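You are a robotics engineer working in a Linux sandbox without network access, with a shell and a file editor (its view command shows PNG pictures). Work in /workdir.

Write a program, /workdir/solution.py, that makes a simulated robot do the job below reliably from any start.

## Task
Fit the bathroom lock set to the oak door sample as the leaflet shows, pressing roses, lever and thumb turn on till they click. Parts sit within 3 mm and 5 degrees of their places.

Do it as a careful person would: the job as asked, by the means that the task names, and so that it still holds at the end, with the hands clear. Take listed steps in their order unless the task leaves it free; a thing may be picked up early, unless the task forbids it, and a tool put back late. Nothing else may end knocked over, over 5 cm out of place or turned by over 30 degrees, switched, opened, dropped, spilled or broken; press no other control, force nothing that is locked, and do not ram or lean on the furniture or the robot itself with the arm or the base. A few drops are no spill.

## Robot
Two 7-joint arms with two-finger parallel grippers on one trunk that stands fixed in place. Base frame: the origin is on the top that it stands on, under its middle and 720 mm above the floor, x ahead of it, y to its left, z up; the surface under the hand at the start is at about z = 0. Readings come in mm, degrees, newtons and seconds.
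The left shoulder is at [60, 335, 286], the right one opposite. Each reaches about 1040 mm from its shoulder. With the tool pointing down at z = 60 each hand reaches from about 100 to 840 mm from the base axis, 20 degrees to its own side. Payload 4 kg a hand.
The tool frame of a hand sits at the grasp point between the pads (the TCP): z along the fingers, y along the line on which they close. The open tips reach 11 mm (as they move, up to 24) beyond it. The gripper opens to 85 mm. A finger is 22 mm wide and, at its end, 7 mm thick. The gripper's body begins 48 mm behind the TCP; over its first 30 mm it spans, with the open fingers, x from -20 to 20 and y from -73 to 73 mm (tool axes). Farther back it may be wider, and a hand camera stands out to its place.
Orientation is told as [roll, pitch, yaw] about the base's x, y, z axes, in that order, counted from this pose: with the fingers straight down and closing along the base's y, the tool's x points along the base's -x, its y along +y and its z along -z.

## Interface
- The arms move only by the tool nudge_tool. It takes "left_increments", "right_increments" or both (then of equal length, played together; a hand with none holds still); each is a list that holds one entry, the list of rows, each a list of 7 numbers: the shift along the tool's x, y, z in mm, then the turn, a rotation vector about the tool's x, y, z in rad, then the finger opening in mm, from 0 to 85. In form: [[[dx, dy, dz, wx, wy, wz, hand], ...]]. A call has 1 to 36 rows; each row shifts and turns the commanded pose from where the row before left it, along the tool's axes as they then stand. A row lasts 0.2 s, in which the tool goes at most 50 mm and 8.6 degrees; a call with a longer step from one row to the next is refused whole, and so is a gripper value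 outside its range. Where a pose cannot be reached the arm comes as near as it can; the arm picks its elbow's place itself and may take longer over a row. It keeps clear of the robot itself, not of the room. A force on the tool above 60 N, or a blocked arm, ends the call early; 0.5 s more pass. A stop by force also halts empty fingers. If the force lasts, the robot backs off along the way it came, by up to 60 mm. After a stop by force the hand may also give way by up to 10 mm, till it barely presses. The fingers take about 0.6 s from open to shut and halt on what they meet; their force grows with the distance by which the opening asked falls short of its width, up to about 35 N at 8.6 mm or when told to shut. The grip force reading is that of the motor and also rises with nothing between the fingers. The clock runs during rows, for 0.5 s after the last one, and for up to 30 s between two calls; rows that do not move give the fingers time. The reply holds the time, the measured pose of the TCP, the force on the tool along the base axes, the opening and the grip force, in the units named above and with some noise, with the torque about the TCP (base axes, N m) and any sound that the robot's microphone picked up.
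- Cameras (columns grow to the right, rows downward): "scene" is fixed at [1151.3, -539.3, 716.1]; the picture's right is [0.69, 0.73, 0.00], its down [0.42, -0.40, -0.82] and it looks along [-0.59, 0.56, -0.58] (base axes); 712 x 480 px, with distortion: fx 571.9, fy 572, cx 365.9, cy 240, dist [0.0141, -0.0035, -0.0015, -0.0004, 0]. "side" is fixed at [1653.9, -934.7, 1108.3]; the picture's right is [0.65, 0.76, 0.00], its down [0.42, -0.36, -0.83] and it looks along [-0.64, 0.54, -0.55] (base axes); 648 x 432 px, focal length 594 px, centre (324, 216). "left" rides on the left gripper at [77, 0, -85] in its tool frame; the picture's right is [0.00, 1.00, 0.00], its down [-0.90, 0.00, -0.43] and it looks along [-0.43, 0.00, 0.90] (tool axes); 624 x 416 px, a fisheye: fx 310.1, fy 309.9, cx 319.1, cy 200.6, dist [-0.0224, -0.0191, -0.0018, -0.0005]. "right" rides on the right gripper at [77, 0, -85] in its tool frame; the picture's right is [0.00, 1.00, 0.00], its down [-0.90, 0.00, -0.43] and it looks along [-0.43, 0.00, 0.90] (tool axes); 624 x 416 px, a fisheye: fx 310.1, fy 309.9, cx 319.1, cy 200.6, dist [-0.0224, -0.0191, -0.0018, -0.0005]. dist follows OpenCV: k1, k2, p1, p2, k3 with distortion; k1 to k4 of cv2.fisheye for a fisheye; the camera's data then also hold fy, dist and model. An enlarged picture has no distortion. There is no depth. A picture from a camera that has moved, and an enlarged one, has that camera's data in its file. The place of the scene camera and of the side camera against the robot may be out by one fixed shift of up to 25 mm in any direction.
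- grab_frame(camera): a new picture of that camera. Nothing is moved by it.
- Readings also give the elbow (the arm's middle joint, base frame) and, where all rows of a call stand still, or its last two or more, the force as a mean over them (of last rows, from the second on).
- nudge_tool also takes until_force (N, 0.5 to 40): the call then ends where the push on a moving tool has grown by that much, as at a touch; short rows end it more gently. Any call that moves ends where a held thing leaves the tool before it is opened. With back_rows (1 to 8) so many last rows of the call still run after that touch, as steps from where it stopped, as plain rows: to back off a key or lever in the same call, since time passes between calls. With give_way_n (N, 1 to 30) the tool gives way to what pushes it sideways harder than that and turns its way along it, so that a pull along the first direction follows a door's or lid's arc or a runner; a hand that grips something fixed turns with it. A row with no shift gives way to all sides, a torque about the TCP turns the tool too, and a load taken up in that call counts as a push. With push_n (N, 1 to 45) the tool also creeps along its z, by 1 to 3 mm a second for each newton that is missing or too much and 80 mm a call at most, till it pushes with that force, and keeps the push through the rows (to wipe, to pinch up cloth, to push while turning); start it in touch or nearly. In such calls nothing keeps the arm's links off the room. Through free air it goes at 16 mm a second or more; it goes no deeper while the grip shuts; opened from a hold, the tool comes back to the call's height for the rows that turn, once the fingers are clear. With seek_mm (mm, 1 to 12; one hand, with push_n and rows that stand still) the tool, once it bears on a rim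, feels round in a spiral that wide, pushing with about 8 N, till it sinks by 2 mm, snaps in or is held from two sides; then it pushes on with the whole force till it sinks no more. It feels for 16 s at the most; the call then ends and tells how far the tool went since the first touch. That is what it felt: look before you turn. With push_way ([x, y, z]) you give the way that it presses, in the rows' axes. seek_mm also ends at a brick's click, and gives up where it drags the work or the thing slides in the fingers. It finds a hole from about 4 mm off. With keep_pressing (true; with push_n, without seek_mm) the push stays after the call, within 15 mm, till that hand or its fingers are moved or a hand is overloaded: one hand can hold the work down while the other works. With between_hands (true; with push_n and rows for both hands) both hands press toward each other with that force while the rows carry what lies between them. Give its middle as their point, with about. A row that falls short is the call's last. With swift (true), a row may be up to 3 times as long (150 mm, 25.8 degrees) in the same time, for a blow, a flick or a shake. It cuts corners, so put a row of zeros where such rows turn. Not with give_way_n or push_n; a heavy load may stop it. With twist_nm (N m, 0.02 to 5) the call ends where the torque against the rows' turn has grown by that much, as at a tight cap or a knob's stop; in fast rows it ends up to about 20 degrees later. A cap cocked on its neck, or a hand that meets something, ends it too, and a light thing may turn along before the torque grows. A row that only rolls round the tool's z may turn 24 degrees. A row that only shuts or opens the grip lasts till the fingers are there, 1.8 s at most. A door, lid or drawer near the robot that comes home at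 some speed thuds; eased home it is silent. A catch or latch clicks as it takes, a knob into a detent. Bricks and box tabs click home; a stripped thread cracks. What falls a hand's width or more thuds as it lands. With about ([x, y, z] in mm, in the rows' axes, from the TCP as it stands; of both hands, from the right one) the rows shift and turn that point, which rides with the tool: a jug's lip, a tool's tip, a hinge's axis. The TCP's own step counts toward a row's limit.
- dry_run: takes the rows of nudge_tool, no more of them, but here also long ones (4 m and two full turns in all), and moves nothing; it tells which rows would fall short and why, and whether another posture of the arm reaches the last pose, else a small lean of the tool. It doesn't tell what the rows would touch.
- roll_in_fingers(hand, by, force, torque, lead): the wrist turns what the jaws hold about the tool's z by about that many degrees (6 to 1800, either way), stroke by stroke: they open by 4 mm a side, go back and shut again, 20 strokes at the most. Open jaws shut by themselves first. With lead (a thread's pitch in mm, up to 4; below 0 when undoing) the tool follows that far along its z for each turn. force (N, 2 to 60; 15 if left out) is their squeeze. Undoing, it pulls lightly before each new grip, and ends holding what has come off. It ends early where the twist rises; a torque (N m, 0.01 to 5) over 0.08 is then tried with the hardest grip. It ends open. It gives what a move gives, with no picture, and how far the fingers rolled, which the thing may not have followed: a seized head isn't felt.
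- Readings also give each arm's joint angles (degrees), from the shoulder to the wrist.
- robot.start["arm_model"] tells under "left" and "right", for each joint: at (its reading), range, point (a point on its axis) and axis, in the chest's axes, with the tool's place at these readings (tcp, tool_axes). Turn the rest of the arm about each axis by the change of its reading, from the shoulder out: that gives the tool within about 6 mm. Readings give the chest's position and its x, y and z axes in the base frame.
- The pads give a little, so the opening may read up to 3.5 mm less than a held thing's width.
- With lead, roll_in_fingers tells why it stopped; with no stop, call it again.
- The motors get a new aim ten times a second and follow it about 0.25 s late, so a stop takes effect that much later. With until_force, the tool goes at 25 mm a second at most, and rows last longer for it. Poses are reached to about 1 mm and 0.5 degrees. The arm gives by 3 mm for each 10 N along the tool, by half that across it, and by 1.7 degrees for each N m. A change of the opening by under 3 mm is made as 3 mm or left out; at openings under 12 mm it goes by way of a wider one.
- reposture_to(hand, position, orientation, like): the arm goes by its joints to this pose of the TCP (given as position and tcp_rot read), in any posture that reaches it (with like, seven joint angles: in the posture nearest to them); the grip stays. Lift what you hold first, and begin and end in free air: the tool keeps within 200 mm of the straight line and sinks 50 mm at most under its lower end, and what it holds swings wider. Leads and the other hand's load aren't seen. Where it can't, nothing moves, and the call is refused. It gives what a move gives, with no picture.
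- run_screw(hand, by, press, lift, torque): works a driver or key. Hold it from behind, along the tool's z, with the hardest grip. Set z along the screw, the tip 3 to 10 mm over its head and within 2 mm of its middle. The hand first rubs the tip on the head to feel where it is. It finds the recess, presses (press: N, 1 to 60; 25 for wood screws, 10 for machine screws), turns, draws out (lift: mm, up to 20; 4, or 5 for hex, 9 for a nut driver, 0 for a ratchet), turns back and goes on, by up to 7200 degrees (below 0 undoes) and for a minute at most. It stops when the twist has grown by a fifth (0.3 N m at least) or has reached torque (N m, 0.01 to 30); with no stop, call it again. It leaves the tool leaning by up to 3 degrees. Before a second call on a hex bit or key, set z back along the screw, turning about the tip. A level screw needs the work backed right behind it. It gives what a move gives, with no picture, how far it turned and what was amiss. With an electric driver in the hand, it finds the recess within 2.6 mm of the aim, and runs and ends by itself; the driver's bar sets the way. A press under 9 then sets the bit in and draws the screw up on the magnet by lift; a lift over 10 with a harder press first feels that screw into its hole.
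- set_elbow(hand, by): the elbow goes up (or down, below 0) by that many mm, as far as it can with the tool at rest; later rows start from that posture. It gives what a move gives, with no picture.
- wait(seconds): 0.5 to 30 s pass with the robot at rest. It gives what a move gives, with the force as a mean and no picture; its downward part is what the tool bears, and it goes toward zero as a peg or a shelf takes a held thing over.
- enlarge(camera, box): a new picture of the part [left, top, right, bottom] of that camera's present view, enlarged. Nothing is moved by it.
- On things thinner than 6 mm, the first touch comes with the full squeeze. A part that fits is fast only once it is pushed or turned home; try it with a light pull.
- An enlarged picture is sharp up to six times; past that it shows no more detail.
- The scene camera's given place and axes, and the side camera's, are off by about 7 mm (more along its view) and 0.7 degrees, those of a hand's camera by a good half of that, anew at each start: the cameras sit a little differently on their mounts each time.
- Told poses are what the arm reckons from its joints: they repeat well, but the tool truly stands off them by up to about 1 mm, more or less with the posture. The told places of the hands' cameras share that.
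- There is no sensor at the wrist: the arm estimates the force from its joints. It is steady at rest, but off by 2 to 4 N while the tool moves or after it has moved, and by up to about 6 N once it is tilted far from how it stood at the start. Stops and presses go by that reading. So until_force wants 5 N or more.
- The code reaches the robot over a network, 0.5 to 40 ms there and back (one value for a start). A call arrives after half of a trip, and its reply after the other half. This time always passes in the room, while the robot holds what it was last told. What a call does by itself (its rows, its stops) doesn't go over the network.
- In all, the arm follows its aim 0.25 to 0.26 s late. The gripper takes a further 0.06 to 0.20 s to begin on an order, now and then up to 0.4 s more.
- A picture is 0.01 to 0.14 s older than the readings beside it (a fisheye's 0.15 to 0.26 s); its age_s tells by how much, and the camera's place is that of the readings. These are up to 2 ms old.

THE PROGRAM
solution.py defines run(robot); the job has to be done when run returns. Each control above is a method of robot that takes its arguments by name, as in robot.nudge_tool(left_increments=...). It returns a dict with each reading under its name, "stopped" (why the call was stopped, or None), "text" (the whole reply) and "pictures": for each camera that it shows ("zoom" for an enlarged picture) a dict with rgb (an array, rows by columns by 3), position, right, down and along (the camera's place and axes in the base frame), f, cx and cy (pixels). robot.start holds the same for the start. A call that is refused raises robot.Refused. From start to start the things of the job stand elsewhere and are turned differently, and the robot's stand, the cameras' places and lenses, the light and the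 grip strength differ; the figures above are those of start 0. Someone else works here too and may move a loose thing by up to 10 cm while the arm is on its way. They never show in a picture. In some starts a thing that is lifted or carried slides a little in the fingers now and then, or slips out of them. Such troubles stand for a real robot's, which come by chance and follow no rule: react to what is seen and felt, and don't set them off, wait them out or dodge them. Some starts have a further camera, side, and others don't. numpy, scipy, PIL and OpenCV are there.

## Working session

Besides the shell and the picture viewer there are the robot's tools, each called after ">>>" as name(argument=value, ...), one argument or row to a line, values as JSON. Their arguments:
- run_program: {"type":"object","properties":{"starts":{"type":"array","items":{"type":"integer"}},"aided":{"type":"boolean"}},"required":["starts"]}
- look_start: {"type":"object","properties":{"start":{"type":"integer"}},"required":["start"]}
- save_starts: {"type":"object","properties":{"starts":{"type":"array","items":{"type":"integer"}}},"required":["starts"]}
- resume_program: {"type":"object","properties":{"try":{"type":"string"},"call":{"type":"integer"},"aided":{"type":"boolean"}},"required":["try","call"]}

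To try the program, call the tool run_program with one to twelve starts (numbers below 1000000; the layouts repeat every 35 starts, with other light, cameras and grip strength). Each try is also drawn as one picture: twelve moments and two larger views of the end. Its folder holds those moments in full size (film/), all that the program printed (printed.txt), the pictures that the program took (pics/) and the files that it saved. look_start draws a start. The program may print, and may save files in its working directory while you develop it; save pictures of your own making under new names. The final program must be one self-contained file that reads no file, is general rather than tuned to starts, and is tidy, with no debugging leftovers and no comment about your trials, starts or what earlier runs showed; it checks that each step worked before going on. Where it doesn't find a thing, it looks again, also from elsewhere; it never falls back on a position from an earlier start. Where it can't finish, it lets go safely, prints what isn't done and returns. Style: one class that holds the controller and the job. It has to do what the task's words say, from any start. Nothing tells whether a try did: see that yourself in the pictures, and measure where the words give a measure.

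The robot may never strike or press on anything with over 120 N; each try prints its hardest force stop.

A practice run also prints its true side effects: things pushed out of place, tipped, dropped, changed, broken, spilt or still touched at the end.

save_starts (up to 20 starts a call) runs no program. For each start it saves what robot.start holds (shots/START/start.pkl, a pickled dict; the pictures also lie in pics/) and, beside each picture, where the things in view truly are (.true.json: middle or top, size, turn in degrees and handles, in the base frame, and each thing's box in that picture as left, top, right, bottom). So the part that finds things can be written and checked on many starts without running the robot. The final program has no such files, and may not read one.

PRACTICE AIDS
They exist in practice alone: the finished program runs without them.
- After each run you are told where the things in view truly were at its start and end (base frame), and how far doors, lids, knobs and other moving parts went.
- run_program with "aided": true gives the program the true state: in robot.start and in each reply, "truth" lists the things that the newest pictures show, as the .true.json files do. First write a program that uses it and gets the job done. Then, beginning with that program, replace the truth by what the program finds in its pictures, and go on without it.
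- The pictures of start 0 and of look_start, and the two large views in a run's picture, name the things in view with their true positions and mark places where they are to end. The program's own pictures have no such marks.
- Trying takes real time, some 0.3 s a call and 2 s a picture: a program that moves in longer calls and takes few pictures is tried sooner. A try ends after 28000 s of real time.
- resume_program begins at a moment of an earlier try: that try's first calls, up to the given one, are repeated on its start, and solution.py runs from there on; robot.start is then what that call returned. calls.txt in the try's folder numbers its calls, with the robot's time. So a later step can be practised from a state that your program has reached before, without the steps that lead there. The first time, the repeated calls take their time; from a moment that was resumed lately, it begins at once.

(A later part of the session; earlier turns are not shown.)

```bash
cd /workdir && cat src/70_handle.py
```

```text
    # ------------------------------------------------------------ choosing how to hold a part

    def resting(self, hand):
        return self.arm_solids(hand, self.rest_posture(hand))

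    def ways_in(self, hand, *stages):
        """Posture and cost for tool poses from which the arm can go straight on through the later stages."""
        other = self.resting(OTHER[hand])
        first, cost = self.postures(hand, stages[0], other)
        q, cover = first, hand_balls(40)
        for start, goal in zip(stages, stages[1:]):
            q, good = follow(self.chains[hand], q, start, goal)
            cost = np.where(good & (self.arm_room(hand, q, other) > 10), cost, np.inf)
        room = np.min([(clearance(other, carried(tools, cover[:, :3]), 80) - cover[:, 3]).min(1) for tools in stages], 0)
        return first, np.where(room > 0, cost + 0.5 * strain(self.chains[hand], q) + 2 * ramp(room, 25, 0), np.inf)

    def seatings(self, hand, name, grips, width):
        """For each grip: the posture above the seat from which the part can be fitted, and its cost."""
        model, seat = shape_of(name), self.door @ SEATS[name]
        shorts = np.array([self.let_go_at(name, grip, width) for grip in grips])
        ends = np.array([seat @ pose(-max(short, 4) * model.way) @ grip for grip, short in zip(grips, shorts)])
        hovers = seat @ pose(-(model.depth + HOVER) * model.way) @ grips
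        obstacles = self.furniture() + self.things(name)
        room = np.min([hand_gap(tools, gap, obstacles) for tools, gap in (
            (ends, width), (ends, width + RELEASE), ((ends + hovers) / 2, width), (hovers, width))], 0)
        q, cost = self.ways_in(hand, shift(z=STANDOFF) @ hovers, hovers, ends)
        return q, np.where((room > 1) & (shorts < 42), cost + ramp(room, 4, 1), np.inf)

    @staticmethod
    def let_go_at(name, grip, width):
        """How far short of its seat a part is when the fingers have to let it go."""
        if name not in TUBES:
            return 0.0
        points = moved(grip, hand_skin(round(width)))
        return points[points[:, 2] < DOOR_TOP - MORTISE_Z + 5, 1].max(initial=0) + 4

    def tried_before(self, name, tool):
        """A cost for picking the part up once more in a way that has not got it fitted."""
        gaps = [apart(tool, earlier) for picked, earlier in self.picks if picked == name]
        return sum(1.2 * ramp(turned, 25, 0) for off, turned in gaps if off < 20)

    def pick_options(self, name, options, margin=1.2):
        """Of the pairs of symmetry and grasp, the cheapest ones with which a hand can lift the part."""
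        part, obstacles = self.parts[name], self.furniture() + self.things(name)
        options = sorted(options, key=lambda option: option[1].cost)
        tools = np.reshape([part @ symmetry @ g.pose for symmetry, g in options], (-1, 4, 4))
        tips = np.array([[(x, k * (g.width / 2 + 9), tip_reach(g.width)) for x in (-11, 11) for k in (1, -1)] for _, g in options])
        possible = (tools[:, 2, 2] < -0.5) & (carried(tools, tips.reshape(-1, 4, 3))[..., 2].min(1) > margin - 0.4)
        plans, rooms = [], {}
        for hand in HANDS:
            wrists = moved_by_each(tools, -310 * Z) - self.chains[hand].points[1]
            free = []
            for k in np.flatnonzero(possible & (norm(wrists, axis=1) < 728)):
                grasp = options[k][1]
                if k not in rooms:
                    rooms[k] = (grasp.fits or pads_only(name, grasp)) and approach_room(tools[k], grasp.width, obstacles, margin)
                free += [k] * bool(rooms[k])
                if len(free) == 150:
                    break
            if free:
                q, cost = self.ways_in(hand, tools[free] @ shift(z=-LOOK_FROM), tools[free], shift(z=LIFT) @ tools[free])
                for k, posture, effort in zip(free, q, cost):
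                    (symmetry, grasp), (opening, room) = options[k], rooms[k]
                    effort += grasp.cost + 2 * ramp(room, 8, 1) + 2 * ramp(opening - grasp.width, 16, 8) + 3 * (1 + tools[k, 2, 2])
                    effort += self.tried_before(name, tools[k])
                    plans.append(SimpleNamespace(hand=hand, q=posture, tool=tools[k], symmetry=symmetry, grasp=grasp,
                                                 opening=opening, cost=effort))
        return sorted((plan for plan in plans if np.isfinite(plan.cost)), key=lambda plan: plan.cost)

    def plan_pick(self, name, to_fit=True):
        """How the part is best picked up: in a grasp that fits it, else in one that the other hand
        can take it from, else in any grasp that lets it be laid down in the open."""
        fitting = fitting_grasps(name)
        seat_costs = {hand: dict(zip(map(id, fitting), self.seatings(hand, name, np.array([g.pose for g in fitting]), fitting[0].width)[1]))
                      for hand in HANDS}
        direct = self.pick_options(name, product(shape_of(name).symmetries, fitting))
        best = min(((p.cost + to_fit * min(seat_costs[p.hand][id(p.grasp)], RELAY), p) for p in direct),
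                   key=rating, default=(np.inf, None))
        if best[0] < HANDOVER + 1:
            return best[1]
        for count, margin in ((1200, 1.2), (4000, 1.05), (4000, 0.2)):
            rough = self.pick_options(name, [(np.eye(4), g) for g in rough_grasps(name, self.parts[name], self.random, count)], margin)
            if direct or rough:
                break
        for plan in sorted(direct + rough, key=lambda p: p.cost):
            total = plan.cost + to_fit * RELAY
            if to_fit and plan.cost + HANDOVER < best[0]:
                total = min([total] + [plan.cost + HANDOVER + cost + seat_costs[OTHER[plan.hand]][id(g)]
                                       for cost, _, g in takeovers(name, plan.grasp.pose, plan.grasp.width)])
            best = min(best, (total, plan), key=rating)
        return best[1]

    def meet(self, hand, relatives, costs, retreat=False):
        """Brings the hand into the open so that the other can take one of the poses relative to it,
        and the other hand to there or, for a handover, to LOOK_FROM before it. Tells which pose."""
        other, load = OTHER[hand], self.loads[hand]
        level = load.name.endswith('rose') * load.pose[:3, 2] * np.sign(load.pose[2, 2])
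        picks = self.random.integers(len(relatives), size=500 if level.any() else 300)
        tools = []
        for relative in relatives[picks]:
            across = Z - relative[:3, 2] + relative[:3, 3] / 300
            down = unit(Z + relative[:3, 2] + 0.1 * unit(np.cross(across, X + 0.1 * Y))) + self.random.uniform(0, 5) * level
            midway = frame(relative[:3, 3] / 2, down, across)
            place = self.random.uniform((270, -150, 170), (540, 130, 340))
            swivel = twist(np.r_[0, 0, 0, self.random.normal(0, (12, 14, 28))])
            tools.append(frame(place, -Z, -Y if hand == 'left' else Y) @ swivel @ inv(midway))
        tools = np.array(tools)
        partners = tools @ relatives[picks]
        back = shift(z=-LOOK_FROM * retreat)
        q, cost = self.ways_in(hand, tools, tools @ back)
        others_q, others_cost = self.ways_in(other, partners @ back, partners)
        room = np.minimum(self.hand_room(hand, tools, []), self.hand_room(other, partners @ back, []))
        cost = np.where(room > 30, cost + others_cost + self.peril(hand, tools) + np.array(costs)[picks], np.inf)
        for k in np.argsort(cost)[:30]:
            if np.isfinite(cost[k]) and self.arm_room(other, others_q[k:k + 1], self.arm_solids(hand, q[k]))[0] > 30:
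                self.rest(other)
                self.travel(hand, q[k], tools[k])
                self.travel(other, others_q[k], partners[k] @ back)
                return picks[k]
        raise Setback('the hands find no place to meet')

    # ------------------------------------------------------------ holding

    def load_pose(self, hand):
        return self.tool(hand) @ self.loads[hand].pose

    def holds(self, hand, width):
        return max(width - 5, 2) < self.gap(hand) < width + 3.5

    def grip(self, hand, name, part, grasp):
        """Shuts the fingers on a part that is in the given pose."""
        self.jaws(hand, 0)
        if not self.holds(hand, grasp.width):
            self.jaws(hand, spread_for(max(self.gap(hand), grasp.width), 5))
            raise Setback('the fingers did not get it')
        self.pushes = 0
        self.loads[hand] = SimpleNamespace(name=name, pose=clamped(inv(self.tool(hand)) @ part, grasp), width=grasp.width,
                                           lean=self.tool(hand), flat=grasp.fits or name in (*TUBES, *THROUGH), lugs_gap=0, setbacks=0)

    def let_go(self, hand, opening=None):
        load = self.loads[hand]
        self.parts[load.name], self.loads[hand] = self.load_pose(hand), None
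        self.jaws(hand, opening or load.width + RELEASE)

    def withdraw(self, hand, way):
        """Goes back into free air from wherever the hand has got to."""
        goal = pose(way) @ self.tool(hand)
        reply = self.rows(hand, [goal], 20)
        self.aims[hand] = self.tool(hand)
        if reply['stopped']:
            raise Setback(f"the {hand} hand was stopped: {reply['stopped']}")

    def check_load(self, hand, views):
        """Sees from two sides how the part lies in the fingers now; it may have slid or swung between the pads."""
        load, model = self.loads[hand], shape_of(self.loads[hand].name)
        if not self.holds(hand, load.width):
            raise Setback('it has slipped in the fingers')
        pads, screens = self.tool(hand) @ shift(z=tip_reach(load.width) - 6), self.fixed_solids()
        before, rocking = self.load_pose(hand), 0.1 if load.flat else 2.0

        def slipped(part, six):
            return pads @ twist(six) @ inv(pads) @ part

        def merit(part, seen, tolerance):
            slip = untwist(inv(pads) @ part @ inv(before) @ pads)
            return evidence(model, seen, part, screens, tolerance) - norm(slip * (1.5, 3, 1.2, 1, 0.8, 1))

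        def fitted_from(start):
            x, _ = fit(model, views, lambda x, v: inv(v.camera) @ slipped(start, x), (3, 0.7, 3, rocking, 4, rocking), (3, 1.5, 0.7), screens)
            part, seen = slipped(start, x), shifted(views, x[6:])
            return merit(part, seen, 0.45), part, seen

        guesses = [slipped(before, six) for six in self.random.laplace(0, (3, 0, 4, 0, 7, 0), (180, 6))]
        best = max(map(fitted_from, [before] + sorted(guesses, key=lambda m: -merit(m, views, 1.6))[:6]), key=rating)
        for six in self.random.normal(0, (1.5, 0, 2, 0, 2.5, 0), (7, 6)):
            best = max(best, fitted_from(slipped(best[1], six)), key=rating)
        score, part, seen = best
        if min(support(model, [view], part, screens).sum() for view in seen) < 8 or score < 5:
            raise Setback('it does not show in the fingers')
        load.pose = inv(self.tool(hand)) @ part

    def two_views(self, hand):
        """The held part as the cameras of both hands see it."""
        model = shape_of(self.loads[hand].name)
        views = [self.photo(h, moved(self.load_pose(hand), model.middle), model.radius + 20) for h in (hand, OTHER[hand])]
        views[1].slack = 1.5
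        return views

    def pick(self, name, plan):
        hand, model = plan.hand, shape_of(name)
        self.picks.append((name, plan.tool))
        self.rest(OTHER[hand])
        self.travel(hand, plan.q, plan.tool @ shift(z=-LOOK_FROM))
        view = self.read(self.photo(hand, moved(self.parts[name], model.middle), model.radius + 25))
        part, match = fit_pose(model, [view], self.parts[name], (1.2, 1.2, 1.2, 1.5, 1.5, 1.5), (3, 1.5, 0.8), self.furniture())
        if match < 0.13:
            raise Setback('it is not where it was')
        tool = pose((part - self.parts[name])[:3] @ np.r_[model.middle, 1] * (1, 1, 0.5)) @ plan.tool
        self.jaws(hand, plan.opening)
        try:
            self.move(hand, tool @ shift(z=-35))
            left = self.probe(hand, tool)
            if left > 3.5:
                raise Setback('the fingers met something on the way to it')
            if left:
                self.withdraw(hand, 1.3 * Z)
            self.grip(hand, name, part @ plan.symmetry, plan.grasp)
        except Setback:
            self.withdraw(hand, -LOOK_FROM * tool[:3, 2])
            raise
        self.move(hand, *(shift(z=z) @ self.aims[hand] for z in (4, 12, LIFT)), step=20)

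    def hand_over(self, giver, options):
        taker, load = OTHER[giver], self.loads[giver]
        model = shape_of(load.name)
        self.jaws(taker, spread_for(options[0][2].width, 12))
        choice = self.meet(giver, np.array([load.pose @ s @ g.pose for _, s, g in options]), [o[0] for o in options], True)
        _, symmetry, grasp = options[choice]
        views = self.two_views(giver)
        self.check_load(giver, views)
        views[0].slack, views[1].slack = 1.5, 0.2
        part = fit_pose(model, views, self.load_pose(giver), (1.5, 1.5, 1.5, 0.5, 0.5, 0.5), (2, 1, 0.6))[0]
        tool = part @ symmetry @ grasp.pose
        self.jaws(taker, spread_for(grasp.width, 6))
        try:
            self.move(taker, tool @ shift(z=-LOOK_FROM + 20), tool @ shift(z=-40))
            if self.probe(taker, tool) > 3:
                raise Setback('the second hand met something')
            self.grip(taker, load.name, part @ symmetry, grasp)
        except Setback:
            self.withdraw(taker, -LOOK_FROM * tool[:3, 2])
            raise
        self.let_go(giver, load.width + 14)
        self.loads[taker].lean = DOWN
        self.withdraw(giver, -LOOK_FROM * self.tool(giver)[:3, 2])

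    def find_lugs(self, hand):
        """Shows a rose's underside to the other hand's camera, to see how its lugs are turned."""
        other, load = OTHER[hand], self.loads[hand]
        to_tool = inv(self.mounts[other] @ self.fixes[other] @ turn(X, 8))
        centre, normal = load.pose[:3, 3], load.pose[:3, 2]
        sights = [unit(k * np.cross(Y, normal) - 0.6 * normal) for k in (1, -1)]
        relatives = [frame(centre + 215 * s, -s, Y) @ turn(Z, a) @ to_tool for s in sights for a in range(0, 360, 45)]
        self.meet(hand, np.array(relatives), np.zeros(len(relatives)))
        views = self.two_views(hand)
        self.check_load(hand, views)
        view = views[1]
        part = fit_pose(ROSE, [view], self.load_pose(hand), (2, 2, 2, 1, 1, 0.01))[0]
        rough, dark = onto_lugs([view], part)
        view.slack = 0.1
        lugs, match = max((fit_pose(ROSE.lugs, [view], rough @ turn(Z, a), (1, 1, 1, 0.3, 0.3, 4), (2, 1.2, 0.7, 0.5))
                           for a in range(-12, 13, 4)), key=itemgetter(1))
        if dark < LUG_DARKNESS or match < 0.2:
            raise Setback('its lugs do not show')
        load.pose, load.lugs_gap = load.pose @ turn(Z, heading_of(inv(part) @ lugs)), self.gap(hand)

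    def lugs_unknown(self, hand):
        """Whether the load is a rose whose lugs have not been seen since it last shifted between the pads."""
        return self.loads[hand].name.endswith('rose') and abs(self.gap(hand) - self.loads[hand].lugs_gap) > 0.25

    def way_out(self, points, obstacles):
        """The shift along the table that takes these points farthest into the open without running them into anything."""
        ways = np.array([moved(turn(Z, a), DRAG * X) for a in self.random.uniform(0, 360, 40)])
        rooms = np.array([[clearance(obstacles, points + 2 * Z + share * way).min() for share in (0, 0.15, 0.4, 0.7, 1)] for way in ways])
        ends = ways + np.r_[points[:, :2].mean(0), points[:, 2].max()]
        scrape = np.minimum(rooms[:, 0], 4) - np.minimum(rooms.min(1), 4)
        return ways[(clearance(obstacles, ends) - 20 * scrape - 0.4 * norm(ends - OPEN_TABLE, axis=1)).argmax()]

    def plan_drag(self, name):
        """Hand, posture, tool pose and shift with which shut fingertips on the part's top can draw it into the open."""
        model, part = shape_of(name), self.parts[name]
        obstacles, points = self.furniture() + self.things(name) + self.columns(), moved(part, model.points)
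        way, tools, costs = self.way_out(points, obstacles), [], []
        tops = points[model.normals @ part[2, :3] > 0.7]
        off_centre = norm((tops - points.mean(0))[:, :2], axis=1)
        odds = np.exp(-off_centre / 15)
        for k in self.random.choice(len(tops), 1500, p=odds / odds.sum()):
            heading, lean, spin = self.random.uniform(0, 360), self.random.uniform(0, 60), 90 * self.random.integers(4)
            tool = turn(Z, heading) @ turn(Y, lean) @ turn(Z, spin) @ DOWN
            tips = moved(tool, hand_skin(0))
            tools.append(pose(tops[k] - tips[tips[:, 2] < tips[:, 2].min() + 1].mean(0)) @ tool)
            costs.append(lean / 25 + off_centre[k] / 5)
        tools, costs = np.array(tools), np.array(costs)
        for step, back in ((-2 * Z, 0), (6 * Z, 0), (6 * Z, 30), (0.4 * way, 0), (way, 0), (way, 40)):
            room = hand_gap(pose(step) @ tools @ shift(z=-back), 0, obstacles)
            tools, costs = tools[room > 1], (costs + ramp(room, 6, 1))[room > 1]
        costs[hand_gap(tools, 0, placed(part, model.solids)) < -1.5] = np.inf
        tools, costs = tools[np.argsort(costs)[:120]], np.sort(costs)[:120]
        stages = shift(z=6) @ tools @ shift(z=-LOOK_FROM), tools, pose(way) @ tools
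        plans = [(cost + costs[k], hand, q, tools[k], way) for hand in HANDS
                 for k, (q, cost) in enumerate(zip(*self.ways_in(hand, *stages))) if np.isfinite(cost + costs[k])]
        if not plans:
            raise Setback(f'the fingers cannot get at the {name}')
        return min(plans, key=rating)[1:]

    def drag(self, name):
        """Gets a part out of a place in which the fingers cannot get round it."""
        hand, q, tool, way = self.plan_drag(name)
        self.rest(OTHER[hand])
        self.travel(hand, q, shift(z=6) @ tool @ shift(z=-LOOK_FROM))
        self.jaws(hand, 0)
        try:
            self.move(hand, shift(z=6) @ tool @ shift(z=-35))
            if self.probe(hand, shift(z=6) @ tool) > 3:
                raise Setback(f'the fingers met something before the {name}')
            self.probe(hand, shift(z=-5) @ tool, 9)
            self.rows(hand, [pose(way) @ self.aims[hand]], 4, push_n=8, push_way=(-tool[2, :3]).tolist())
        finally:
            self.withdraw(hand, 6 * Z - LOOK_FROM * tool[:3, 2])
        self.parts[name] = pose(0.7 * way) @ self.parts[name]

    def put_down(self, hand):
        """Lays what the hand holds on a free part of the table."""
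        load, model = self.loads[hand], shape_of(self.loads[hand].name)
        spots = moved(self.door, ground((-450, 500), (-300, 250), 0, 40).reshape(-1, 3))
        obstacles = self.furniture() + self.things() + self.columns()
        room = distance(obstacles + placed(self.door, [APRON]), spots + 10 * Z) - model.radius
        spots = spots[np.argsort(norm(spots - OPEN_TABLE, axis=1) - 10 * np.minimum(room, 55))[:12]]
        tools = []
        for spot, heading in product(spots, range(0, 360, 45)):
            tool = turn(Z, heading) @ pose(axes=load.lean[:3, :3])
            lowest = min(moved(tool @ load.pose, model.points)[:, 2].min(), moved(tool, hand_skin(round(load.width)))[:, 2].min())
            tools.append(pose(spot - moved(tool @ load.pose, model.middle) * (1, 1, 0) - lowest * Z) @ tool)
        tools = np.array(tools)
        q, cost = self.ways_in(hand, shift(z=LIFT) @ tools, tools)
        cost[hand_gap(tools, load.width + RELEASE, obstacles) < 8] = np.inf
        best = cost.argmin()
        if not np.isfinite(cost[best]):
            raise Setback('there is no place to lay it down')
        self.rest(OTHER[hand])
        self.travel(hand, q[best], shift(z=LIFT) @ tools[best])
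        self.move(hand, shift(z=25) @ tools[best])
        self.probe(hand, shift(z=-3) @ tools[best], 5)
        self.let_go(hand)
        self.withdraw(hand, LIFT * Z)
```

```bash
cd /workdir && cat src/50_robot.py src/80_job.py
```

```text
# ---------------------------------------------------------------- the controller and the job

HANDS = ('left', 'right')
OTHER = dict(zip(HANDS, HANDS[::-1]))
CLUTTER, LIFT, LOOK_FROM, STANDOFF, HOVER, RELEASE = 45.0, 100.0, 100.0, 55.0, 10.0, 12.0
TOUCH, FLUSH, RUN_UP, DRAG = 7.0, 5.0, 15.0, 50.0
HANDOVER, RELAY = 6.0, 14.0
SURVEY = np.array([(-280, -90, 10), (-260, 160, 10), (20, 190, 10), (20, -130, 10), (310, -110, 10), (330, 70, 10)])
OPEN_TABLE = (400, 0, 0)
BEHIND = box((-900, -190), (-900, 900), (-700, 1500))


class Setback(Exception):
    """A step did not work out."""


class Refusal(Setback):
    """A move cannot be made; the robot has not stirred."""


TROUBLES = (Setback, ValueError)  # the latter is what a fit or a search with nothing to go on raises


class LockFitter:
    def __init__(self, robot):
        self.robot, self.now = robot, robot.start
        self.random = np.random.default_rng(0)
        self.chains = {h: arm_chain(self.now['arm_model'][h], self.now['chest position']) for h in HANDS}
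        self.cameras = {name: as_view(p, told_camera(p)) for name, p in self.now['pictures'].items()}
        self.mounts = {h: inv(self.tool(h)) @ self.cameras[h].camera for h in HANDS}
        self.fixes = {name: np.eye(4) for name in self.cameras}
        self.aims = {h: self.tool(h) for h in HANDS}
        self.openings = {h: OPEN for h in HANDS}
        self.loads = {h: None for h in HANDS}
        self.margin = 50.0
        self.sounds = []
        self.door = self.leaflet = None
        self.scene_agrees, self.surveys, self.pushes = False, 0, 0
        self.parts, self.fitted, self.home, self.picks = {}, [], set(), []

    # ------------------------------------------------------------ readings

    def call(self, control, **arguments):
        try:
            reply = getattr(self.robot, control)(**arguments)
        except self.robot.Refused as refusal:
            raise Refusal(f'{control} was refused: {refusal}')
        if 'left_position' in reply:
            self.now = reply
        if reply.get('heard'):
            self.sounds.append(str(reply['heard']))
        for hand, load in self.loads.items():
            if load and (self.gap(hand) < 2 or f'{hand} hand): the held thing left' in str(reply.get('stopped'))):
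                self.lose(hand)
        return reply

    def lose(self, hand):
        """A part has left the fingers: it is in its seat, or back where it lay, or else has to be looked for."""
        name = self.loads[hand].name
        lain = self.parts[name]
        self.parts[name], self.loads[hand] = self.load_pose(hand), None
        self.aims = {h: self.tool(h) for h in HANDS}
        if not self.at_seat(name):
            if norm((self.parts.pop(name) - lain)[:2, 3]) < 15 and lain[2, 3] < DOOR_TOP:
                self.parts[name] = lain
        raise Setback(f'the {name} has slipped out of the fingers')

    def tool(self, hand):
        axes = Rotation.from_euler('xyz', self.now[hand + '_tcp_rot'], degrees=True).as_matrix()
        return pose(self.now[hand + '_position'], axes) @ DOWN

    def joints(self, hand):
        return np.array(self.now[hand + '_joint angles'], float)

    def gap(self, hand):
        return self.now[hand + '_finger_gap']

    def click(self):
        return any('snap' in sound for sound in self.sounds)

    # ------------------------------------------------------------ what is in the way

    def furniture(self):
        leaflet = placed(self.door, [LEAFLET_ZONE]) if self.leaflet is None else placed(self.leaflet, LEAFLET.solids)
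        return placed(self.door, FIXTURES + LADDER) + leaflet + MAST + [BEHIND]

    def things(self, *without):
        held = [load.name for load in self.loads.values() if load]
        return solids_of({name: m for name, m in self.parts.items() if name not in (*without, *held)})

    def columns(self):
        """The arms' bases, generously."""
        feet = [self.chains[hand].points[0] * (1, 1, 0) - 6 * X for hand in HANDS]
        return [rod(foot - 20 * Z, foot + 340 * Z, 66) for foot in feet]

    def arm_solids(self, hand, q=None, bare=False):
        """An arm with its column, hand and load, as it stands or in the posture q."""
        tools, points, axes = forward(self.chains[hand], np.array([self.joints(hand) if q is None else q]))
        nodes, load = spine(points, axes)[0], self.loads[hand]
        solids = placed(tools[0], fingers(round(self.gap(hand))) + PALM)
        solids += placed(tools[0] @ load.pose, shape_of(load.name).solids) if load and not bare else []
        for link in (0, 1, 3, 4, 6, 7, 9):
            a, b, radius = nodes[link], nodes[link + 1], SPINE_RADII[link]
            solids.append(rod(a - radius * unit(b - a), b + radius * unit(b - a), radius, radius - 5))
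        return solids

    def arm_room(self, hand, q, other):
        """How far the links keep from the surroundings, the other arm and their own hand."""
        tools, points, axes = forward(self.chains[hand], q)
        centres, radii = arm_balls(points, axes)
        room = np.minimum(clearance(self.furniture() + other, centres, 130), centres[..., 2] - CLUTTER) - radii
        column = points[:, 1, None] * np.c_[np.ones((5, 2)), np.linspace(0.2, 1, 5)]
        own = np.concatenate([column, centres[:, :8]], 1)
        palm = carried(tools, [(0, 0, -30), (30, 0, -110), (0, 0, -190), (0, 0, -300)])
        return np.minimum(room.min(1), norm(own[:, :, None] - palm[:, None], axis=3).min((1, 2)) - 125)

    def hand_room(self, hand, tools, other):
        """How far the hand and its load keep from everything, loose things on the table included."""
        cover, load = hand_balls(round(self.gap(hand))), self.loads[hand]
        if load:
            cover = np.concatenate([cover, balls(placed(load.pose, shape_of(load.name).solids), 20)])
        centres = carried(tools, cover[:, :3])
        room = np.minimum(clearance(self.furniture() + self.things() + other, centres, 110), centres[..., 2] - CLUTTER)
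        return (room - cover[:, 3]).min(1)

    def peril(self, hand, tools):
        """A cost for carrying the load high or near the table's edge, and a rose on its edge, on which it would roll away."""
        load = self.loads[hand]
        if not load:
            return np.zeros(len(tools))
        poses = inv(self.door) @ tools @ load.pose
        inside = (WORKTOP.half - np.abs(poses[:, :3, 3] - WORKTOP.frame[:3, 3]))[:, :2].min(1)
        tilt = np.degrees(np.arccos(np.minimum(np.abs(poses[:, 2, 2]), 1))) * load.name.endswith('rose')
        return poses[:, 2, 3] / 200 + 3 * ramp(inside, 280, 80) + tilt / 12

    def room(self, hand, q):
        other = self.arm_solids(OTHER[hand])
        tools = forward(self.chains[hand], q)[0]
        return np.c_[self.arm_room(hand, q, other), self.hand_room(hand, tools, other)]

    # ------------------------------------------------------------ moving

    def postures(self, hand, goals, other=None):
        """The best posture for each tool pose, and its cost (infinite where there is none)."""
        chain, now = self.chains[hand], self.joints(hand)
        starts = seeds(chain, goals, now)
        q, reached = inverse(chain, np.repeat(goals, starts.shape[1], 0), starts.reshape(-1, 7))
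        cost = np.full(len(q), np.inf)
        if reached.any():
            found = q[reached]
            room = self.arm_room(hand, found, self.arm_solids(OTHER[hand]) if other is None else other)
            effort = strain(chain, found) + np.abs(found - now).max(1) / 150 + ramp(room, 45, 15)
            cost[reached] = np.where(room > 15, effort, np.inf)
        pick = np.arange(len(goals)) * starts.shape[1] + cost.reshape(len(goals), -1).argmin(1)
        return q[pick], cost[pick]

    def detour(self, hand, q):
        """A cost for a posture whose straight way leads through the other arm or the furniture."""
        return 2 * ramp(self.room(hand, np.linspace(self.joints(hand), q, 9)[1:-1]).min(), 10, -60)

    def route(self, hand, goal, margin, retreat, daring):
        """Postures that lead to the goal along straight lines in joint space, or None. From tight
        ends the way has to gain room by retreat mm for each degree, until it has the margin.
        The load's peril may exceed that at the ends by daring."""
        chain, start = self.chains[hand], self.joints(hand)
        ends = np.array([start, goal])
        at_ends = self.room(hand, ends) - 4
        peril = self.peril(hand, forward(chain, ends)[0]).max() + daring

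        def free(q):
            needed = (at_ends + retreat * np.abs(q[:, None] - ends).max(2)[..., None]).min(1)
            return (self.room(hand, q) >= np.minimum(needed, margin)).all(1) & (self.peril(hand, forward(chain, q)[0]) < peril)

        def linked(a, b):
            count = int(np.abs(b - a) @ (0.4, 0.4, 0.3, 0.35, 0.2, 0.2, 0.1)) + 2
            way = a + np.r_[1:count, 0.25, 0.5, count - 0.5, count - 0.25][:, None] / count * (b - a)
            return free(way[::4]).all() and free(way).all()

        if linked(start, goal):
            return [goal]
        from_start, to_goal = [], []
        for spread in (8, 16, 28, 45):
            vias = start + self.random.uniform(0, 1, (200, 1)) * (goal - start) + self.random.normal(0, spread, (200, 7))
            vias = vias[(limit_room(chain, vias).min(1) > 8) & (strain(chain, vias) < 6)]
            vias = vias[free(vias)] if len(vias) else vias
            for via in sorted(vias, key=lambda v: norm(v - ends, axis=1).sum())[:30]:
                first, second = linked(start, via), linked(via, goal)
                if first and second:
                    return [via, goal]
                from_start += [via] * bool(first)
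                to_goal += [via] * bool(second)
            for a, b in sorted(product(from_start, to_goal), key=lambda pair: norm(pair[0] - pair[1]))[:25]:
                if linked(a, b):
                    return [a, b, goal]
        return None

    def swing(self, hand, q, goal=None):
        """Goes straight in joint space, in as many pieces as the robot's own limits for that ask."""
        way = np.linspace(self.joints(hand), q, 21)
        tools = forward(self.chains[hand], way)[0]
        track, goal = tools[:, :3, 3], tools[-1] if goal is None else goal
        if min(track[[0, -1], 2]) - track[:, 2].min() < 35 and norm(track - np.linspace(track[0], track[-1], 21), axis=1).max() < 150:
            try:
                reply = self.call('reposture_to', hand=hand, position=goal[:3, 3].tolist(), like=q.tolist(),
                                  orientation=euler_angles(goal @ DOWN))
            except Refusal:
                if np.abs(way[-1] - way[0]).max() < 15:
                    return self.move(hand, tools[10], goal)
            else:
                self.aims[hand] = goal
                return self.arrive(hand, reply)
        self.swing(hand, way[10])
        self.swing(hand, q, goal)

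    def arrive(self, hand, reply):
        """Checks a move through free air, and keeps the reckoned commanded pose true."""
        off = untwist(inv(self.aims[hand]) @ self.tool(hand))
        close = not reply['stopped'] and norm(off[:3]) < 2.5 and norm(off[3:]) < 1.5
        self.aims[hand] = self.aims[hand] @ twist(0.3 * off) if close else self.tool(hand)
        if reply['stopped'] or norm(off[:3]) > 25 or norm(off[3:]) > 6:
            raise Setback(f"the {hand} hand did not arrive: {reply['stopped'] or 'it fell short'}")
        return close

    def travel(self, hand, q, goal=None):
        for demands in ((self.margin, 0.5, 0.8), (self.margin, 0.5, 3), (12, 0.1, np.inf)):
            if way := self.route(hand, q, *demands):
                for via in way[:-1]:
                    self.swing(hand, via)
                return self.swing(hand, q, goal)
        raise Refusal(f'the {hand} arm finds no free way')

    def rows(self, hand, goals, step=45.0, **options):
        """One nudge_tool call that runs straight from goal to goal."""
        poses = [self.aims[hand]]
        for goal in goals:
            poses += between(poses[-1], goal, max(step, norm(goal[:3, 3] - poses[-1][:3, 3]) * len(goals) / 34))
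        steps = [untwist(inv(a) @ b) for a, b in zip(poses, poses[1:])]
        table = [[*s[:3].tolist(), *np.radians(s[3:]).tolist(), float(self.openings[hand])] for s in steps]
        self.aims[hand] = poses[-1]
        return self.call('nudge_tool', **{hand + '_increments': [table]}, **options)

    def move(self, hand, *goals, step=40.0):
        if not self.arrive(hand, self.rows(hand, goals, step)):
            self.arrive(hand, self.rows(hand, goals[-1:], step))

    def feel(self, hand, goal, force, step=4.0):
        """Moves until the push has grown by the force, and tells whether it did."""
        start = self.aims[hand]
        touched = bool(self.rows(hand, [goal], step, until_force=force)['stopped'])
        if touched:
            way = goal[:3, 3] - start[:3, 3]
            share = (self.tool(hand) - start)[:3, 3] @ way / (way @ way)
            self.aims[hand] = pose(share * way) @ start @ twist(np.r_[0, 0, 0, share * untwist(inv(start) @ goal)[3:]])
        return touched

    def probe(self, hand, goal, near=2.0):
        """Feels its way to the goal, and tells how far it stays short. The force reading wavers,
        so a stop that is not near the goal counts only if the hand stops there again."""
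        left = np.inf
        while self.feel(hand, goal, TOUCH):
            before, left = left, apart(self.tool(hand), goal)[0]
            if left < near or left > before - 1.2 or self.click():
                return left
        return 0.0

    def jaws(self, hand, opening):
        self.openings[hand] = min(opening, OPEN)
        self.rows(hand, [self.aims[hand]])
        return self.gap(hand)

    def rest_posture(self, hand):
        """Folded back over its own shoulder, or as near to that as the surroundings allow."""
        q = np.tile([0.0, -20, 0, 104, 0, 96, np.clip(self.joints(hand)[6], -90, 90)], (5, 1))
        q[:, 0] = np.arange(0, 50, 10) * (1 if hand == 'left' else -1)
        room = np.minimum(self.arm_room(hand, q, []), self.hand_room(hand, forward(self.chains[hand], q)[0], []))
        return q[np.minimum(room, 35).argmax()]

    def rest(self, hand):
        q = self.rest_posture(hand)
        if np.abs(q - self.joints(hand))[:6].max() > 12:
            self.travel(hand, q)

    # ------------------------------------------------------------ fitting a held part

    def align(self, hand, name):
        """Brings the part before its seat, by what both hands' cameras see of it and of the door. Gives the last views."""
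        model, load, seat = shape_of(name), self.loads[hand], self.door @ SEATS[name]
        hover, mouth = seat @ pose(-(model.depth + HOVER) * model.way), moved(seat, model.nose - model.depth * model.way)
        self.move(hand, shift(z=15) @ hover @ inv(load.pose), step=25)
        path = [s for m in (hover, seat) for s in placed(m @ inv(load.pose), fingers(spread_for(load.width, 6)) + PALM)]
        self.face(OTHER[hand], (mouth + moved(hover, model.middle)) / 2, (250, 300), (45, 57, 68), along=self.tool(hand)[:3, 1],
                  keep_clear=path, targets=np.r_[moved(hover, thinned(model.points, 40)), [mouth]])
        for _ in range(5):
            middle = (mouth + 2 * moved(self.load_pose(hand), model.middle)) / 3
            views = [self.anchored(self.photo(h, middle, 100), mouth) for h in (hand, OTHER[hand])]
            self.check_load(hand, views)
            if self.lugs_unknown(hand) or not suits_fitting(name, inv(load.pose), load.width):
                raise Setback('it has shifted in the fingers')
            off, turned = apart(self.load_pose(hand), hover)
            self.move(hand, hover @ inv(load.pose), step=25)
            if off < 3 and turned < 2.5:
                return views
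        raise Setback('it does not stay in line with its seat')

    def spindle_top(self, name, views, screens):
        """Where the top of a seated spindle is; it has some play."""
        model, seat = shape_of(name), self.door @ SEATS[name]
        screens = screens + self.furniture() + self.things(name)
        spindle, match = fit_pose(model, views, seat, (0.5, 0.5, 0.3, 1.5, 1.5, 3), (2.5, 1.2, 0.7), screens)
        return moved(spindle if match > 0.2 else seat, model.length * Z)

    def short_of(self, hand, goal, way):
        return (goal - self.tool(hand))[:3, 3] @ way

    def past(self, hand, goal, way, beyond):
        """The commanded pose carried on along the way, until it is that far beyond the goal."""
        return pose(((goal - self.aims[hand])[:3, 3] @ way + beyond) * way) @ self.aims[hand]

    def seek(self, hand, way):
        """Lets the tool feel its way in from a rim."""
        self.call('nudge_tool', **{hand + '_increments': [[[0.0] * 6 + [float(self.openings[hand])]] * 3]},
                  push_n=9, seek_mm=4, push_way=(way @ self.tool(hand)[:3, :3]).tolist())
        self.aims[hand] = self.tool(hand)

    def slide_in(self, hand, goal, way, play):
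        """Moves along the way to the goal, feeling past rims. Tells how far it stays short."""
        left = np.inf
        for _ in range(3):
            self.probe(hand, self.past(hand, goal, way, play / 2), 1.5 * play)
            before, left = left, self.short_of(hand, goal, way)
            if left < play or left > before - 1.5 or self.click():
                break
            self.seek(hand, way)
        return self.short_of(hand, goal, way)

    def press(self, hand, goal, way, forces):
        """Presses toward the goal ever harder, until there is a click. The arm stops late, so more
        than the greatest stopping force is reached by going a little faster."""
        for force in forces:
            if not self.click():
                self.feel(hand, self.past(hand, goal, way, 0.5 * force + 6), min(force, 40), 1.5 + 0.15 * max(force - 40, 0))

    def insert(self, hand, q, symmetry):
        """Puts a held part into its seat as far as the fingers can take it, and lets go."""
        load = self.loads[hand]
        name, model, seat = load.name, shape_of(load.name), self.door @ SEATS[load.name]
        load.pose = load.pose @ symmetry
        way, hover = self.door[:3, :3] @ model.way, seat @ pose(-(model.depth + HOVER) * model.way)
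        self.rest(OTHER[hand])
        self.travel(hand, q, shift(z=STANDOFF) @ hover @ inv(load.pose))
        try:
            views = self.align(hand, name)
            grip = inv(load.pose)
            self.sounds.clear()
            self.home.discard(THROUGH.get(name))
            if name in CLICKING:
                top = self.spindle_top(CLICKING[name], views, placed(self.load_pose(hand), model.solids))
                threaded = pose(top - 5 * Z, seat[:3, :3]) @ grip
                self.move(hand, shift(z=9) @ threaded, step=25)
                if self.slide_in(hand, threaded, way, 1.5) > 2.5:
                    raise Setback('it does not go over its spindle')
                self.feel(hand, pose(((threaded - seat @ grip)[:3, 3] @ way + 1.5) * way) @ seat @ grip, TOUCH)
            released = seat @ pose(-self.let_go_at(name, grip, load.width) * model.way)
            goal = released @ grip
            left = self.slide_in(hand, goal, way, 3.0 if name in CLICKING else 1.5)
            if left > 3.5 and not self.click():
                raise Setback(f'it stops {left:.0f} mm short')
        except Setback:
            load.lugs_gap = 0
            self.withdraw(hand, min(self.short_of(hand, hover @ inv(load.pose), way), 0) * way)
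            self.withdraw(hand, STANDOFF * Z)
            raise
        if name in CLICKING and not self.click():
            askew = heading_of(inv(seat) @ self.load_pose(hand))
            if abs(askew) > 0.8 and model is not ROSE:
                self.rows(hand, [seat @ turn(Z, -askew) @ inv(seat) @ self.aims[hand]])
            self.press(hand, goal, way, (14, 26, 36))
        self.let_go(hand)
        self.parts[name] = pose(-left * way) @ released
        if name in CLICKING and self.click():
            self.arrived(name)
        self.withdraw(hand, STANDOFF * Z)

    # ------------------------------------------------------------ pushing a part home with the fingertips

    def offset(self, name):
        """How far the part is short of its seat, how far beside the way there, and how far turned."""
        model, found = shape_of(name), []
        for symmetry in model.symmetries:
            off = untwist(inv(self.door @ SEATS[name]) @ self.parts[name] @ symmetry)
            off[5] *= not name.endswith('rose')
            short = -off[:3] @ model.way
            found.append((short, norm(off[:3] + short * model.way), norm(off[3:])))
        return min(found, key=lambda entry: entry[2])

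    def at_seat(self, name):
        short, beside, turned = self.offset(name)
        return -8 < short < shape_of(name).depth and beside < 8 and turned < 20

    def started(self, name):
        """Whether the part is so far in that a push takes it home."""
        short, beside, turned = self.offset(name)
        return -8 < short < (48 if name in TUBES else 20 if name in THROUGH else 7) and beside < 5 and turned < 12

    def arrived(self, name):
        self.parts[name] = self.door @ SEATS[name]
        self.home.add(name)

    def push(self, name):
        """Pushes a part until it clicks or, if it has no catch, until it is felt to be in its place."""
        model, seat = shape_of(name), self.door @ SEATS[name]
        way, (gap, tips, forces) = self.door[:3, :3] @ model.way, model.pushed
        ends = np.array([seat @ frame(tips, -Z, k * X) @ shift(z=-tip_reach(max(gap, 2))) for k in (1, -1)])
        befores = pose(-(max(self.offset(name)[0], 0) + RUN_UP) * way) @ ends
        aboves = shift(z=STANDOFF) @ befores
        blocked = np.where(hand_gap(befores, gap, self.furniture() + self.things(name)) > 1, 0, np.inf)
        plans = [(cost + blocked[k] + apart(self.tool(hand), aboves[k])[0] / 200, hand, k, q) for hand in HANDS if not self.loads[hand]
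                 for k, (q, cost) in enumerate(zip(*self.ways_in(hand, aboves, befores, ends)))]
        cost, hand, k, q = min(plans, key=rating)
        if not np.isfinite(cost):
            raise Setback(f'no hand can get behind the {name}')
        self.rest(OTHER[hand])
        self.travel(hand, q, aboves[k])
        self.jaws(hand, gap)
        try:
            if self.probe(hand, befores[k]) > 2:
                raise Setback(f'the fingers met something before the {name}')
            if self.probe(hand, pose(7 * way) @ ends[k], 9):
                self.press(hand, ends[k], way, forces)
            left = self.short_of(hand, ends[k], way)
        finally:
            self.withdraw(hand, -8 * way)
            self.withdraw(hand, STANDOFF * Z)
        self.parts[name] = pose(-left * way) @ seat
        if not (self.click() if name in CLICKING else -4 < left < 2):
            raise Setback(f'the {name} does not go home')
        self.arrived(name)

    # ------------------------------------------------------------ the job

    def take(self, name):
        """Picks the part up, or first makes room for that."""
        if not self.at_seat(name):
            self.locate(name)
        plan = self.plan_pick(name)
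        if plan:
            return self.pick(name, plan)
        point = moved(self.parts[name], shape_of(name).middle)
        others = {n: distance(placed(m, shape_of(n).solids), point) for n, m in self.parts.items() if n not in (name, *self.fitted)}
        if min(others.values(), default=np.inf) < 70:
            self.clear_away(min(others, key=others.get))
        elif self.at_seat(name):
            raise Setback('the fingers cannot get at it')
        else:
            self.drag(name)

    def hunt(self, name):
        """Looks for a part all over the worktop, then in its seat, and for a spindle also on end or in its rack."""
        views = self.survey()
        if name in self.parts or self.examine(name):
            return
        if name not in SPINDLE_RACK:
            raise Setback('it is nowhere to be seen')
        score, part = standing(shape_of(name), views, self.door, self.things() + self.columns(), self.furniture())
        self.parts[name] = part if score > 0.36 else self.door @ SPINDLE_RACK[name]

    def in_the_way(self, name):
        """A loose part that lies where this one has to pass, if there is one."""
        model, seat, grasp = shape_of(name), self.door @ SEATS[name], fitting_grasps(name)[0]
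        points = np.r_[model.points, moved(grasp.pose, hand_skin(grasp.width + 12))]
        swept = np.concatenate([moved(seat @ pose(-short * model.way), points) for short in np.arange(0, model.depth + HOVER + 5, 12)])
        return next((n for n, m in self.parts.items() if n not in (name, *self.fitted)
                     and clearance(placed(m, shape_of(n).solids), swept, 10).min() < 2.5), None)

    def clear_away(self, name):
        self.locate(name)
        plan = self.plan_pick(name, to_fit=False)
        if plan is None:
            return self.drag(name)
        self.pick(name, plan)
        self.put_down(plan.hand)

    def bring(self, hand):
        """Takes a held part one step on: to its seat if the grip suits, or else into a better grip."""
        load = self.loads[hand]
        model = shape_of(load.name)
        if not self.holds(hand, load.width):
            raise Setback('it has slipped in the fingers')
        grips = np.array([inv(load.pose @ symmetry) for symmetry in model.symmetries])
        suits = np.array([suits_fitting(load.name, grip, load.width) for grip in grips])
        if suits.any() and self.lugs_unknown(hand):
            return self.find_lugs(hand)
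        if suits.any():
            q, cost = self.seatings(hand, load.name, grips, load.width)
            cost = np.where(suits, cost + 0.5 * (np.arange(len(cost)) > 0), np.inf)
            if np.isfinite(cost.min()):
                return self.insert(hand, q[cost.argmin()], model.symmetries[cost.argmin()])
        options = takeovers(load.name, grips[0], load.width)[:8]
        if options:
            later = self.seatings(OTHER[hand], load.name, np.array([g.pose for _, _, g in options]), options[0][2].width)[1]
            options = [(cost + more, s, g) for (cost, s, g), more in zip(options, later) if np.isfinite(more)]
        if options:
            return self.hand_over(hand, options)
        self.put_down(hand)

    def advance(self, name):
        """Does the next thing that the part needs."""
        holder = next((hand for hand in HANDS if self.loads[hand]), None)
        if disturbed := next((n for n in self.fitted if n not in self.home), None):
            self.push(disturbed)
        elif holder:
            (self.bring if self.loads[holder].name == name else self.put_down)(holder)
        elif blocker := self.in_the_way(name):
            self.clear_away(blocker)
        elif name not in self.parts:
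            self.hunt(name)
        elif self.started(name) and self.pushes < 3:
            self.pushes += 1
            self.push(name)
        else:
            self.take(name)

    def recover(self, name):
        """After a setback: takes empty hands out of the way, lays down a part that is badly held, looks at the seat."""
        for hand in sorted(HANDS, key=lambda h: bool(self.loads[h])):
            with suppress(*TROUBLES):
                if load := self.loads[hand]:
                    load.setbacks += 1
                    if load.setbacks > 2 or not self.holds(hand, load.width):
                        self.put_down(hand)
                else:
                    self.rest(hand)
        if not any(self.loads.values()) and name in self.parts and name not in self.home and self.at_seat(name):
            with suppress(*TROUBLES):
                self.examine(name)

    def fit_part(self, name):
        self.sounds.clear()
        self.pushes = setbacks = 0
        for _ in range(40):
            try:
                self.advance(name)
            except TROUBLES as setback:
                print(f'{name}: {setback}')
                self.recover(name)
                setbacks += 1
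            if self.home >= {name, *self.fitted}:
                return self.fitted.append(name)
            if setbacks == 12:
                break
        raise Setback(f'The {name} could not be fitted.')

    def prepare(self):
        for _ in range(3):
            try:
                return self.get_bearings()
            except TROUBLES as setback:
                print(f'looking round: {setback}')
        raise Setback('The workplace could not be made out.')

    def clear_hands(self):
        """Lays down whatever is still held, and takes both hands away from the work."""
        for hand in HANDS * 2:
            try:
                if self.loads[hand]:
                    self.put_down(hand)
                if self.door is not None:
                    self.rest(hand)
            except TROUBLES as setback:
                print(f'finishing: {setback}')

    def work(self):
        try:
            self.prepare()
            for name in SEATS:
                self.fit_part(name)
        except Setback as setback:
            print(setback)
        self.clear_hands()
        undone = [name for name in SEATS if name not in self.fitted]
        print('Not fitted: ' + ', '.join(undone) if undone else 'The lock set is fitted.')


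def run(robot):
    LockFitter(robot).work()
```

```bash
cd /workdir && cat dev/tr.py dev/snippet.py dev/t44.py; grep -v 'feel\|slide_in\|REFUSED\|check_load' runs/040_start47/log.txt | cut -c1-170 | head -90
```

```text
import pickle,sys,numpy as np
np.set_printoptions(suppress=True,precision=1,linewidth=250)
def trace(run):
    out=[]
    with open(f'/workdir/runs/{run}/trace.pkl','rb') as f:
        while True:
            try: out.append(pickle.load(f))
            except EOFError: break
    return out
if __name__=='__main__':
    run,hand,a,b=sys.argv[1],sys.argv[2],int(sys.argv[3]),int(sys.argv[4])
    for e in trace(run):
        if a<=e['c']<=b and hand+'_position' in e['r']:
            r=e['r'];k=e['k']
            who=k.get('hand') or ('left' if 'left_increments' in k else 'right' if 'right_increments' in k else '')
            print(e['c'],e['control'][:6],who[:1],'%.0f'%r['t'],np.array(r[hand+'_position']),np.array(r[hand+'_tcp_rot']),'gap',r[hand+'_finger_gap'],'gf',r[hand+'_grasp_force'],'F',np.array(r[hand+'_contact_force']),r.get('heard') or '',str(r.get('stopped') or '')[-50:])
s=restore(robot,'/workdir/runs/038_start47/state427.pkl')
s.loads={h:None for h in HANDS}; s.aims={h:s.tool(h) for h in HANDS}; s.openings={h:float(min(85,s.gap(h))) for h in HANDS}
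s.parts['thumb turn']=pickle.load(open('/workdir/runs/038_start47/views/084.pkl','rb'))['parts']['thumb turn']
s.save=lambda:None; s.surveys=2
def show():
    r=robot.grab_frame(camera='left');r2=robot.grab_frame(camera='scene');print({(*t['centre'],t['yaw'],t['tilt']) for t in r['truth']+r2['truth'] if 'thumb' in t['name']})
show()
s.fit_part('thumb turn')
show()
__name__='x';exec(open('/workdir/dev/sim.py').read())
for run,k in (('039_start47',76),('038_start47',84)):
  R=rec(run,k);s=Dry(Fake(12));s.door,s.leaflet,s.parts,s.fitted=R.door,R.leaflet,dict(R.parts),list(R.fitted);s.margin=22;name='thumb turn'
  for _ in range(2):
    t=time.time();h,q,tool,way=s.plan_drag(name);print(h,moved(inv(s.door)@tool,24*Z),tool[:3,2],way,time.time()-t)
 957 c433  locate thumb turn v74-75 sc0.71  err [0.4 0.1 1. ] tilt 112/112 yaw 0
 957 c433  plan_pick thumb turn  None
 982 c441  drag thumb turn  
 994 c448  locate thumb turn v76-77 sc0.50  err [ 0.7  0.2 -0. ] tilt 112/112 yaw -49
 994 c448  plan_pick thumb turn  None
1018 c456  drag thumb turn  
1030 c463  !! locate thumb turn it is no longer where it was
1060 c483  survey  v80-85 thumb t[-16. -12.  10.] ERR 0
1077 c490  locate thumb turn v86-87 sc0.66  err [0.  0.2 1. ] tilt 112/112 yaw 1
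1077 c490  plan_pick thumb turn  None
1098 c497  drag thumb turn  
1105 c503  !! locate thumb turn it is no longer where it was
1136 c523  survey  v90-95 thumb t[-24. -15.  22.] ERR 14
1152 c530  !! locate thumb turn it is no longer where it was
1221 c569  survey  v98-109 thumb t[-19. -10.  10.] ERR 1
1230 c575  locate thumb turn v110-111 sc0.66  err [-0.   0.2  1. ] tilt 112/112 yaw 1
1230 c575  plan_pick thumb turn  None
1251 c582  drag thumb turn  
1258 c588  !! locate thumb turn it is no longer where it was
1289 c608  survey  v114-119 thumb t[-18. -12.  15.] ERR 6
1306 c615  locate thumb turn v120-121 sc0.54  err [0.1 0.7 1. ] tilt 112/112 yaw 0
1306 c615  plan_pick thumb turn  None
1327 c622  drag thumb turn  
1334 c628  !! locate thumb turn it is no longer where it was
1394 c661  survey  v124-133 thumb t[-22.  -7.  10.] ERR 1
1403 c667  locate thumb turn v134-135 sc0.68  err [0.3 0.1 1. ] tilt 112/112 yaw 0
1403 c667  plan_pick thumb turn  None
1429 c675  drag thumb turn  
1442 c682  !! locate thumb turn it is no longer where it was
1472 c702  survey  v138-143 thumb t[-24.  -9.  14.] ERR 4
1487 c709  locate thumb turn v144-145 sc0.63  err [-0.2  1.2  0.5] tilt 95/95 yaw -1
1487 c709  plan_pick thumb turn  None
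1517 c718  drag thumb turn  
1536 c728  !! locate thumb turn it is no longer where it was
1566 c748  survey  v148-153 thumb t[-23.  -7.  13.] ERR 3
1582 c755  locate thumb turn v154-155 sc0.60  err [-0.3  0.8  0.9] tilt 93/93 yaw -0
1582 c755  plan_pick thumb turn  right cost 8.3 lean 33 w32 open 50 fits False
1602 c763   grip right thumb turn  gap 32.6
1604 c764  pick thumb turn v156-156 m0.65
1612 c770  put_down right  
1619 c776  locate thumb turn v157-158 sc0.58  err [-0.4  0.4  0. ] tilt 90/90 yaw -0
1619 c776  plan_pick thumb turn  right cost 2.1 lean 21 w23 open 41 fits False
1636 c783   grip right thumb turn  gap 22.7
1638 c784  pick thumb turn v159-159 m0.35
1661 c795   grip left thumb turn  gap 9.3
1664 c797  hand_over right v160-161 
1695 c812   align left thumb turn v162-165 
1695 c812   spindle_top thin spindle  [ 0.3  0.5 72. ]
1706 c818       > nudge_tool snap |  row 3 (left hand): it sank and bears again, or is held from two sides
1706 c818    seek left   went [ 1.2 -0.6 -4.9] F [-1.2  1.4 -0.2]
1708 c821  insert left v162-165 
1708 c821 fit_part thumb turn v74-165 
```

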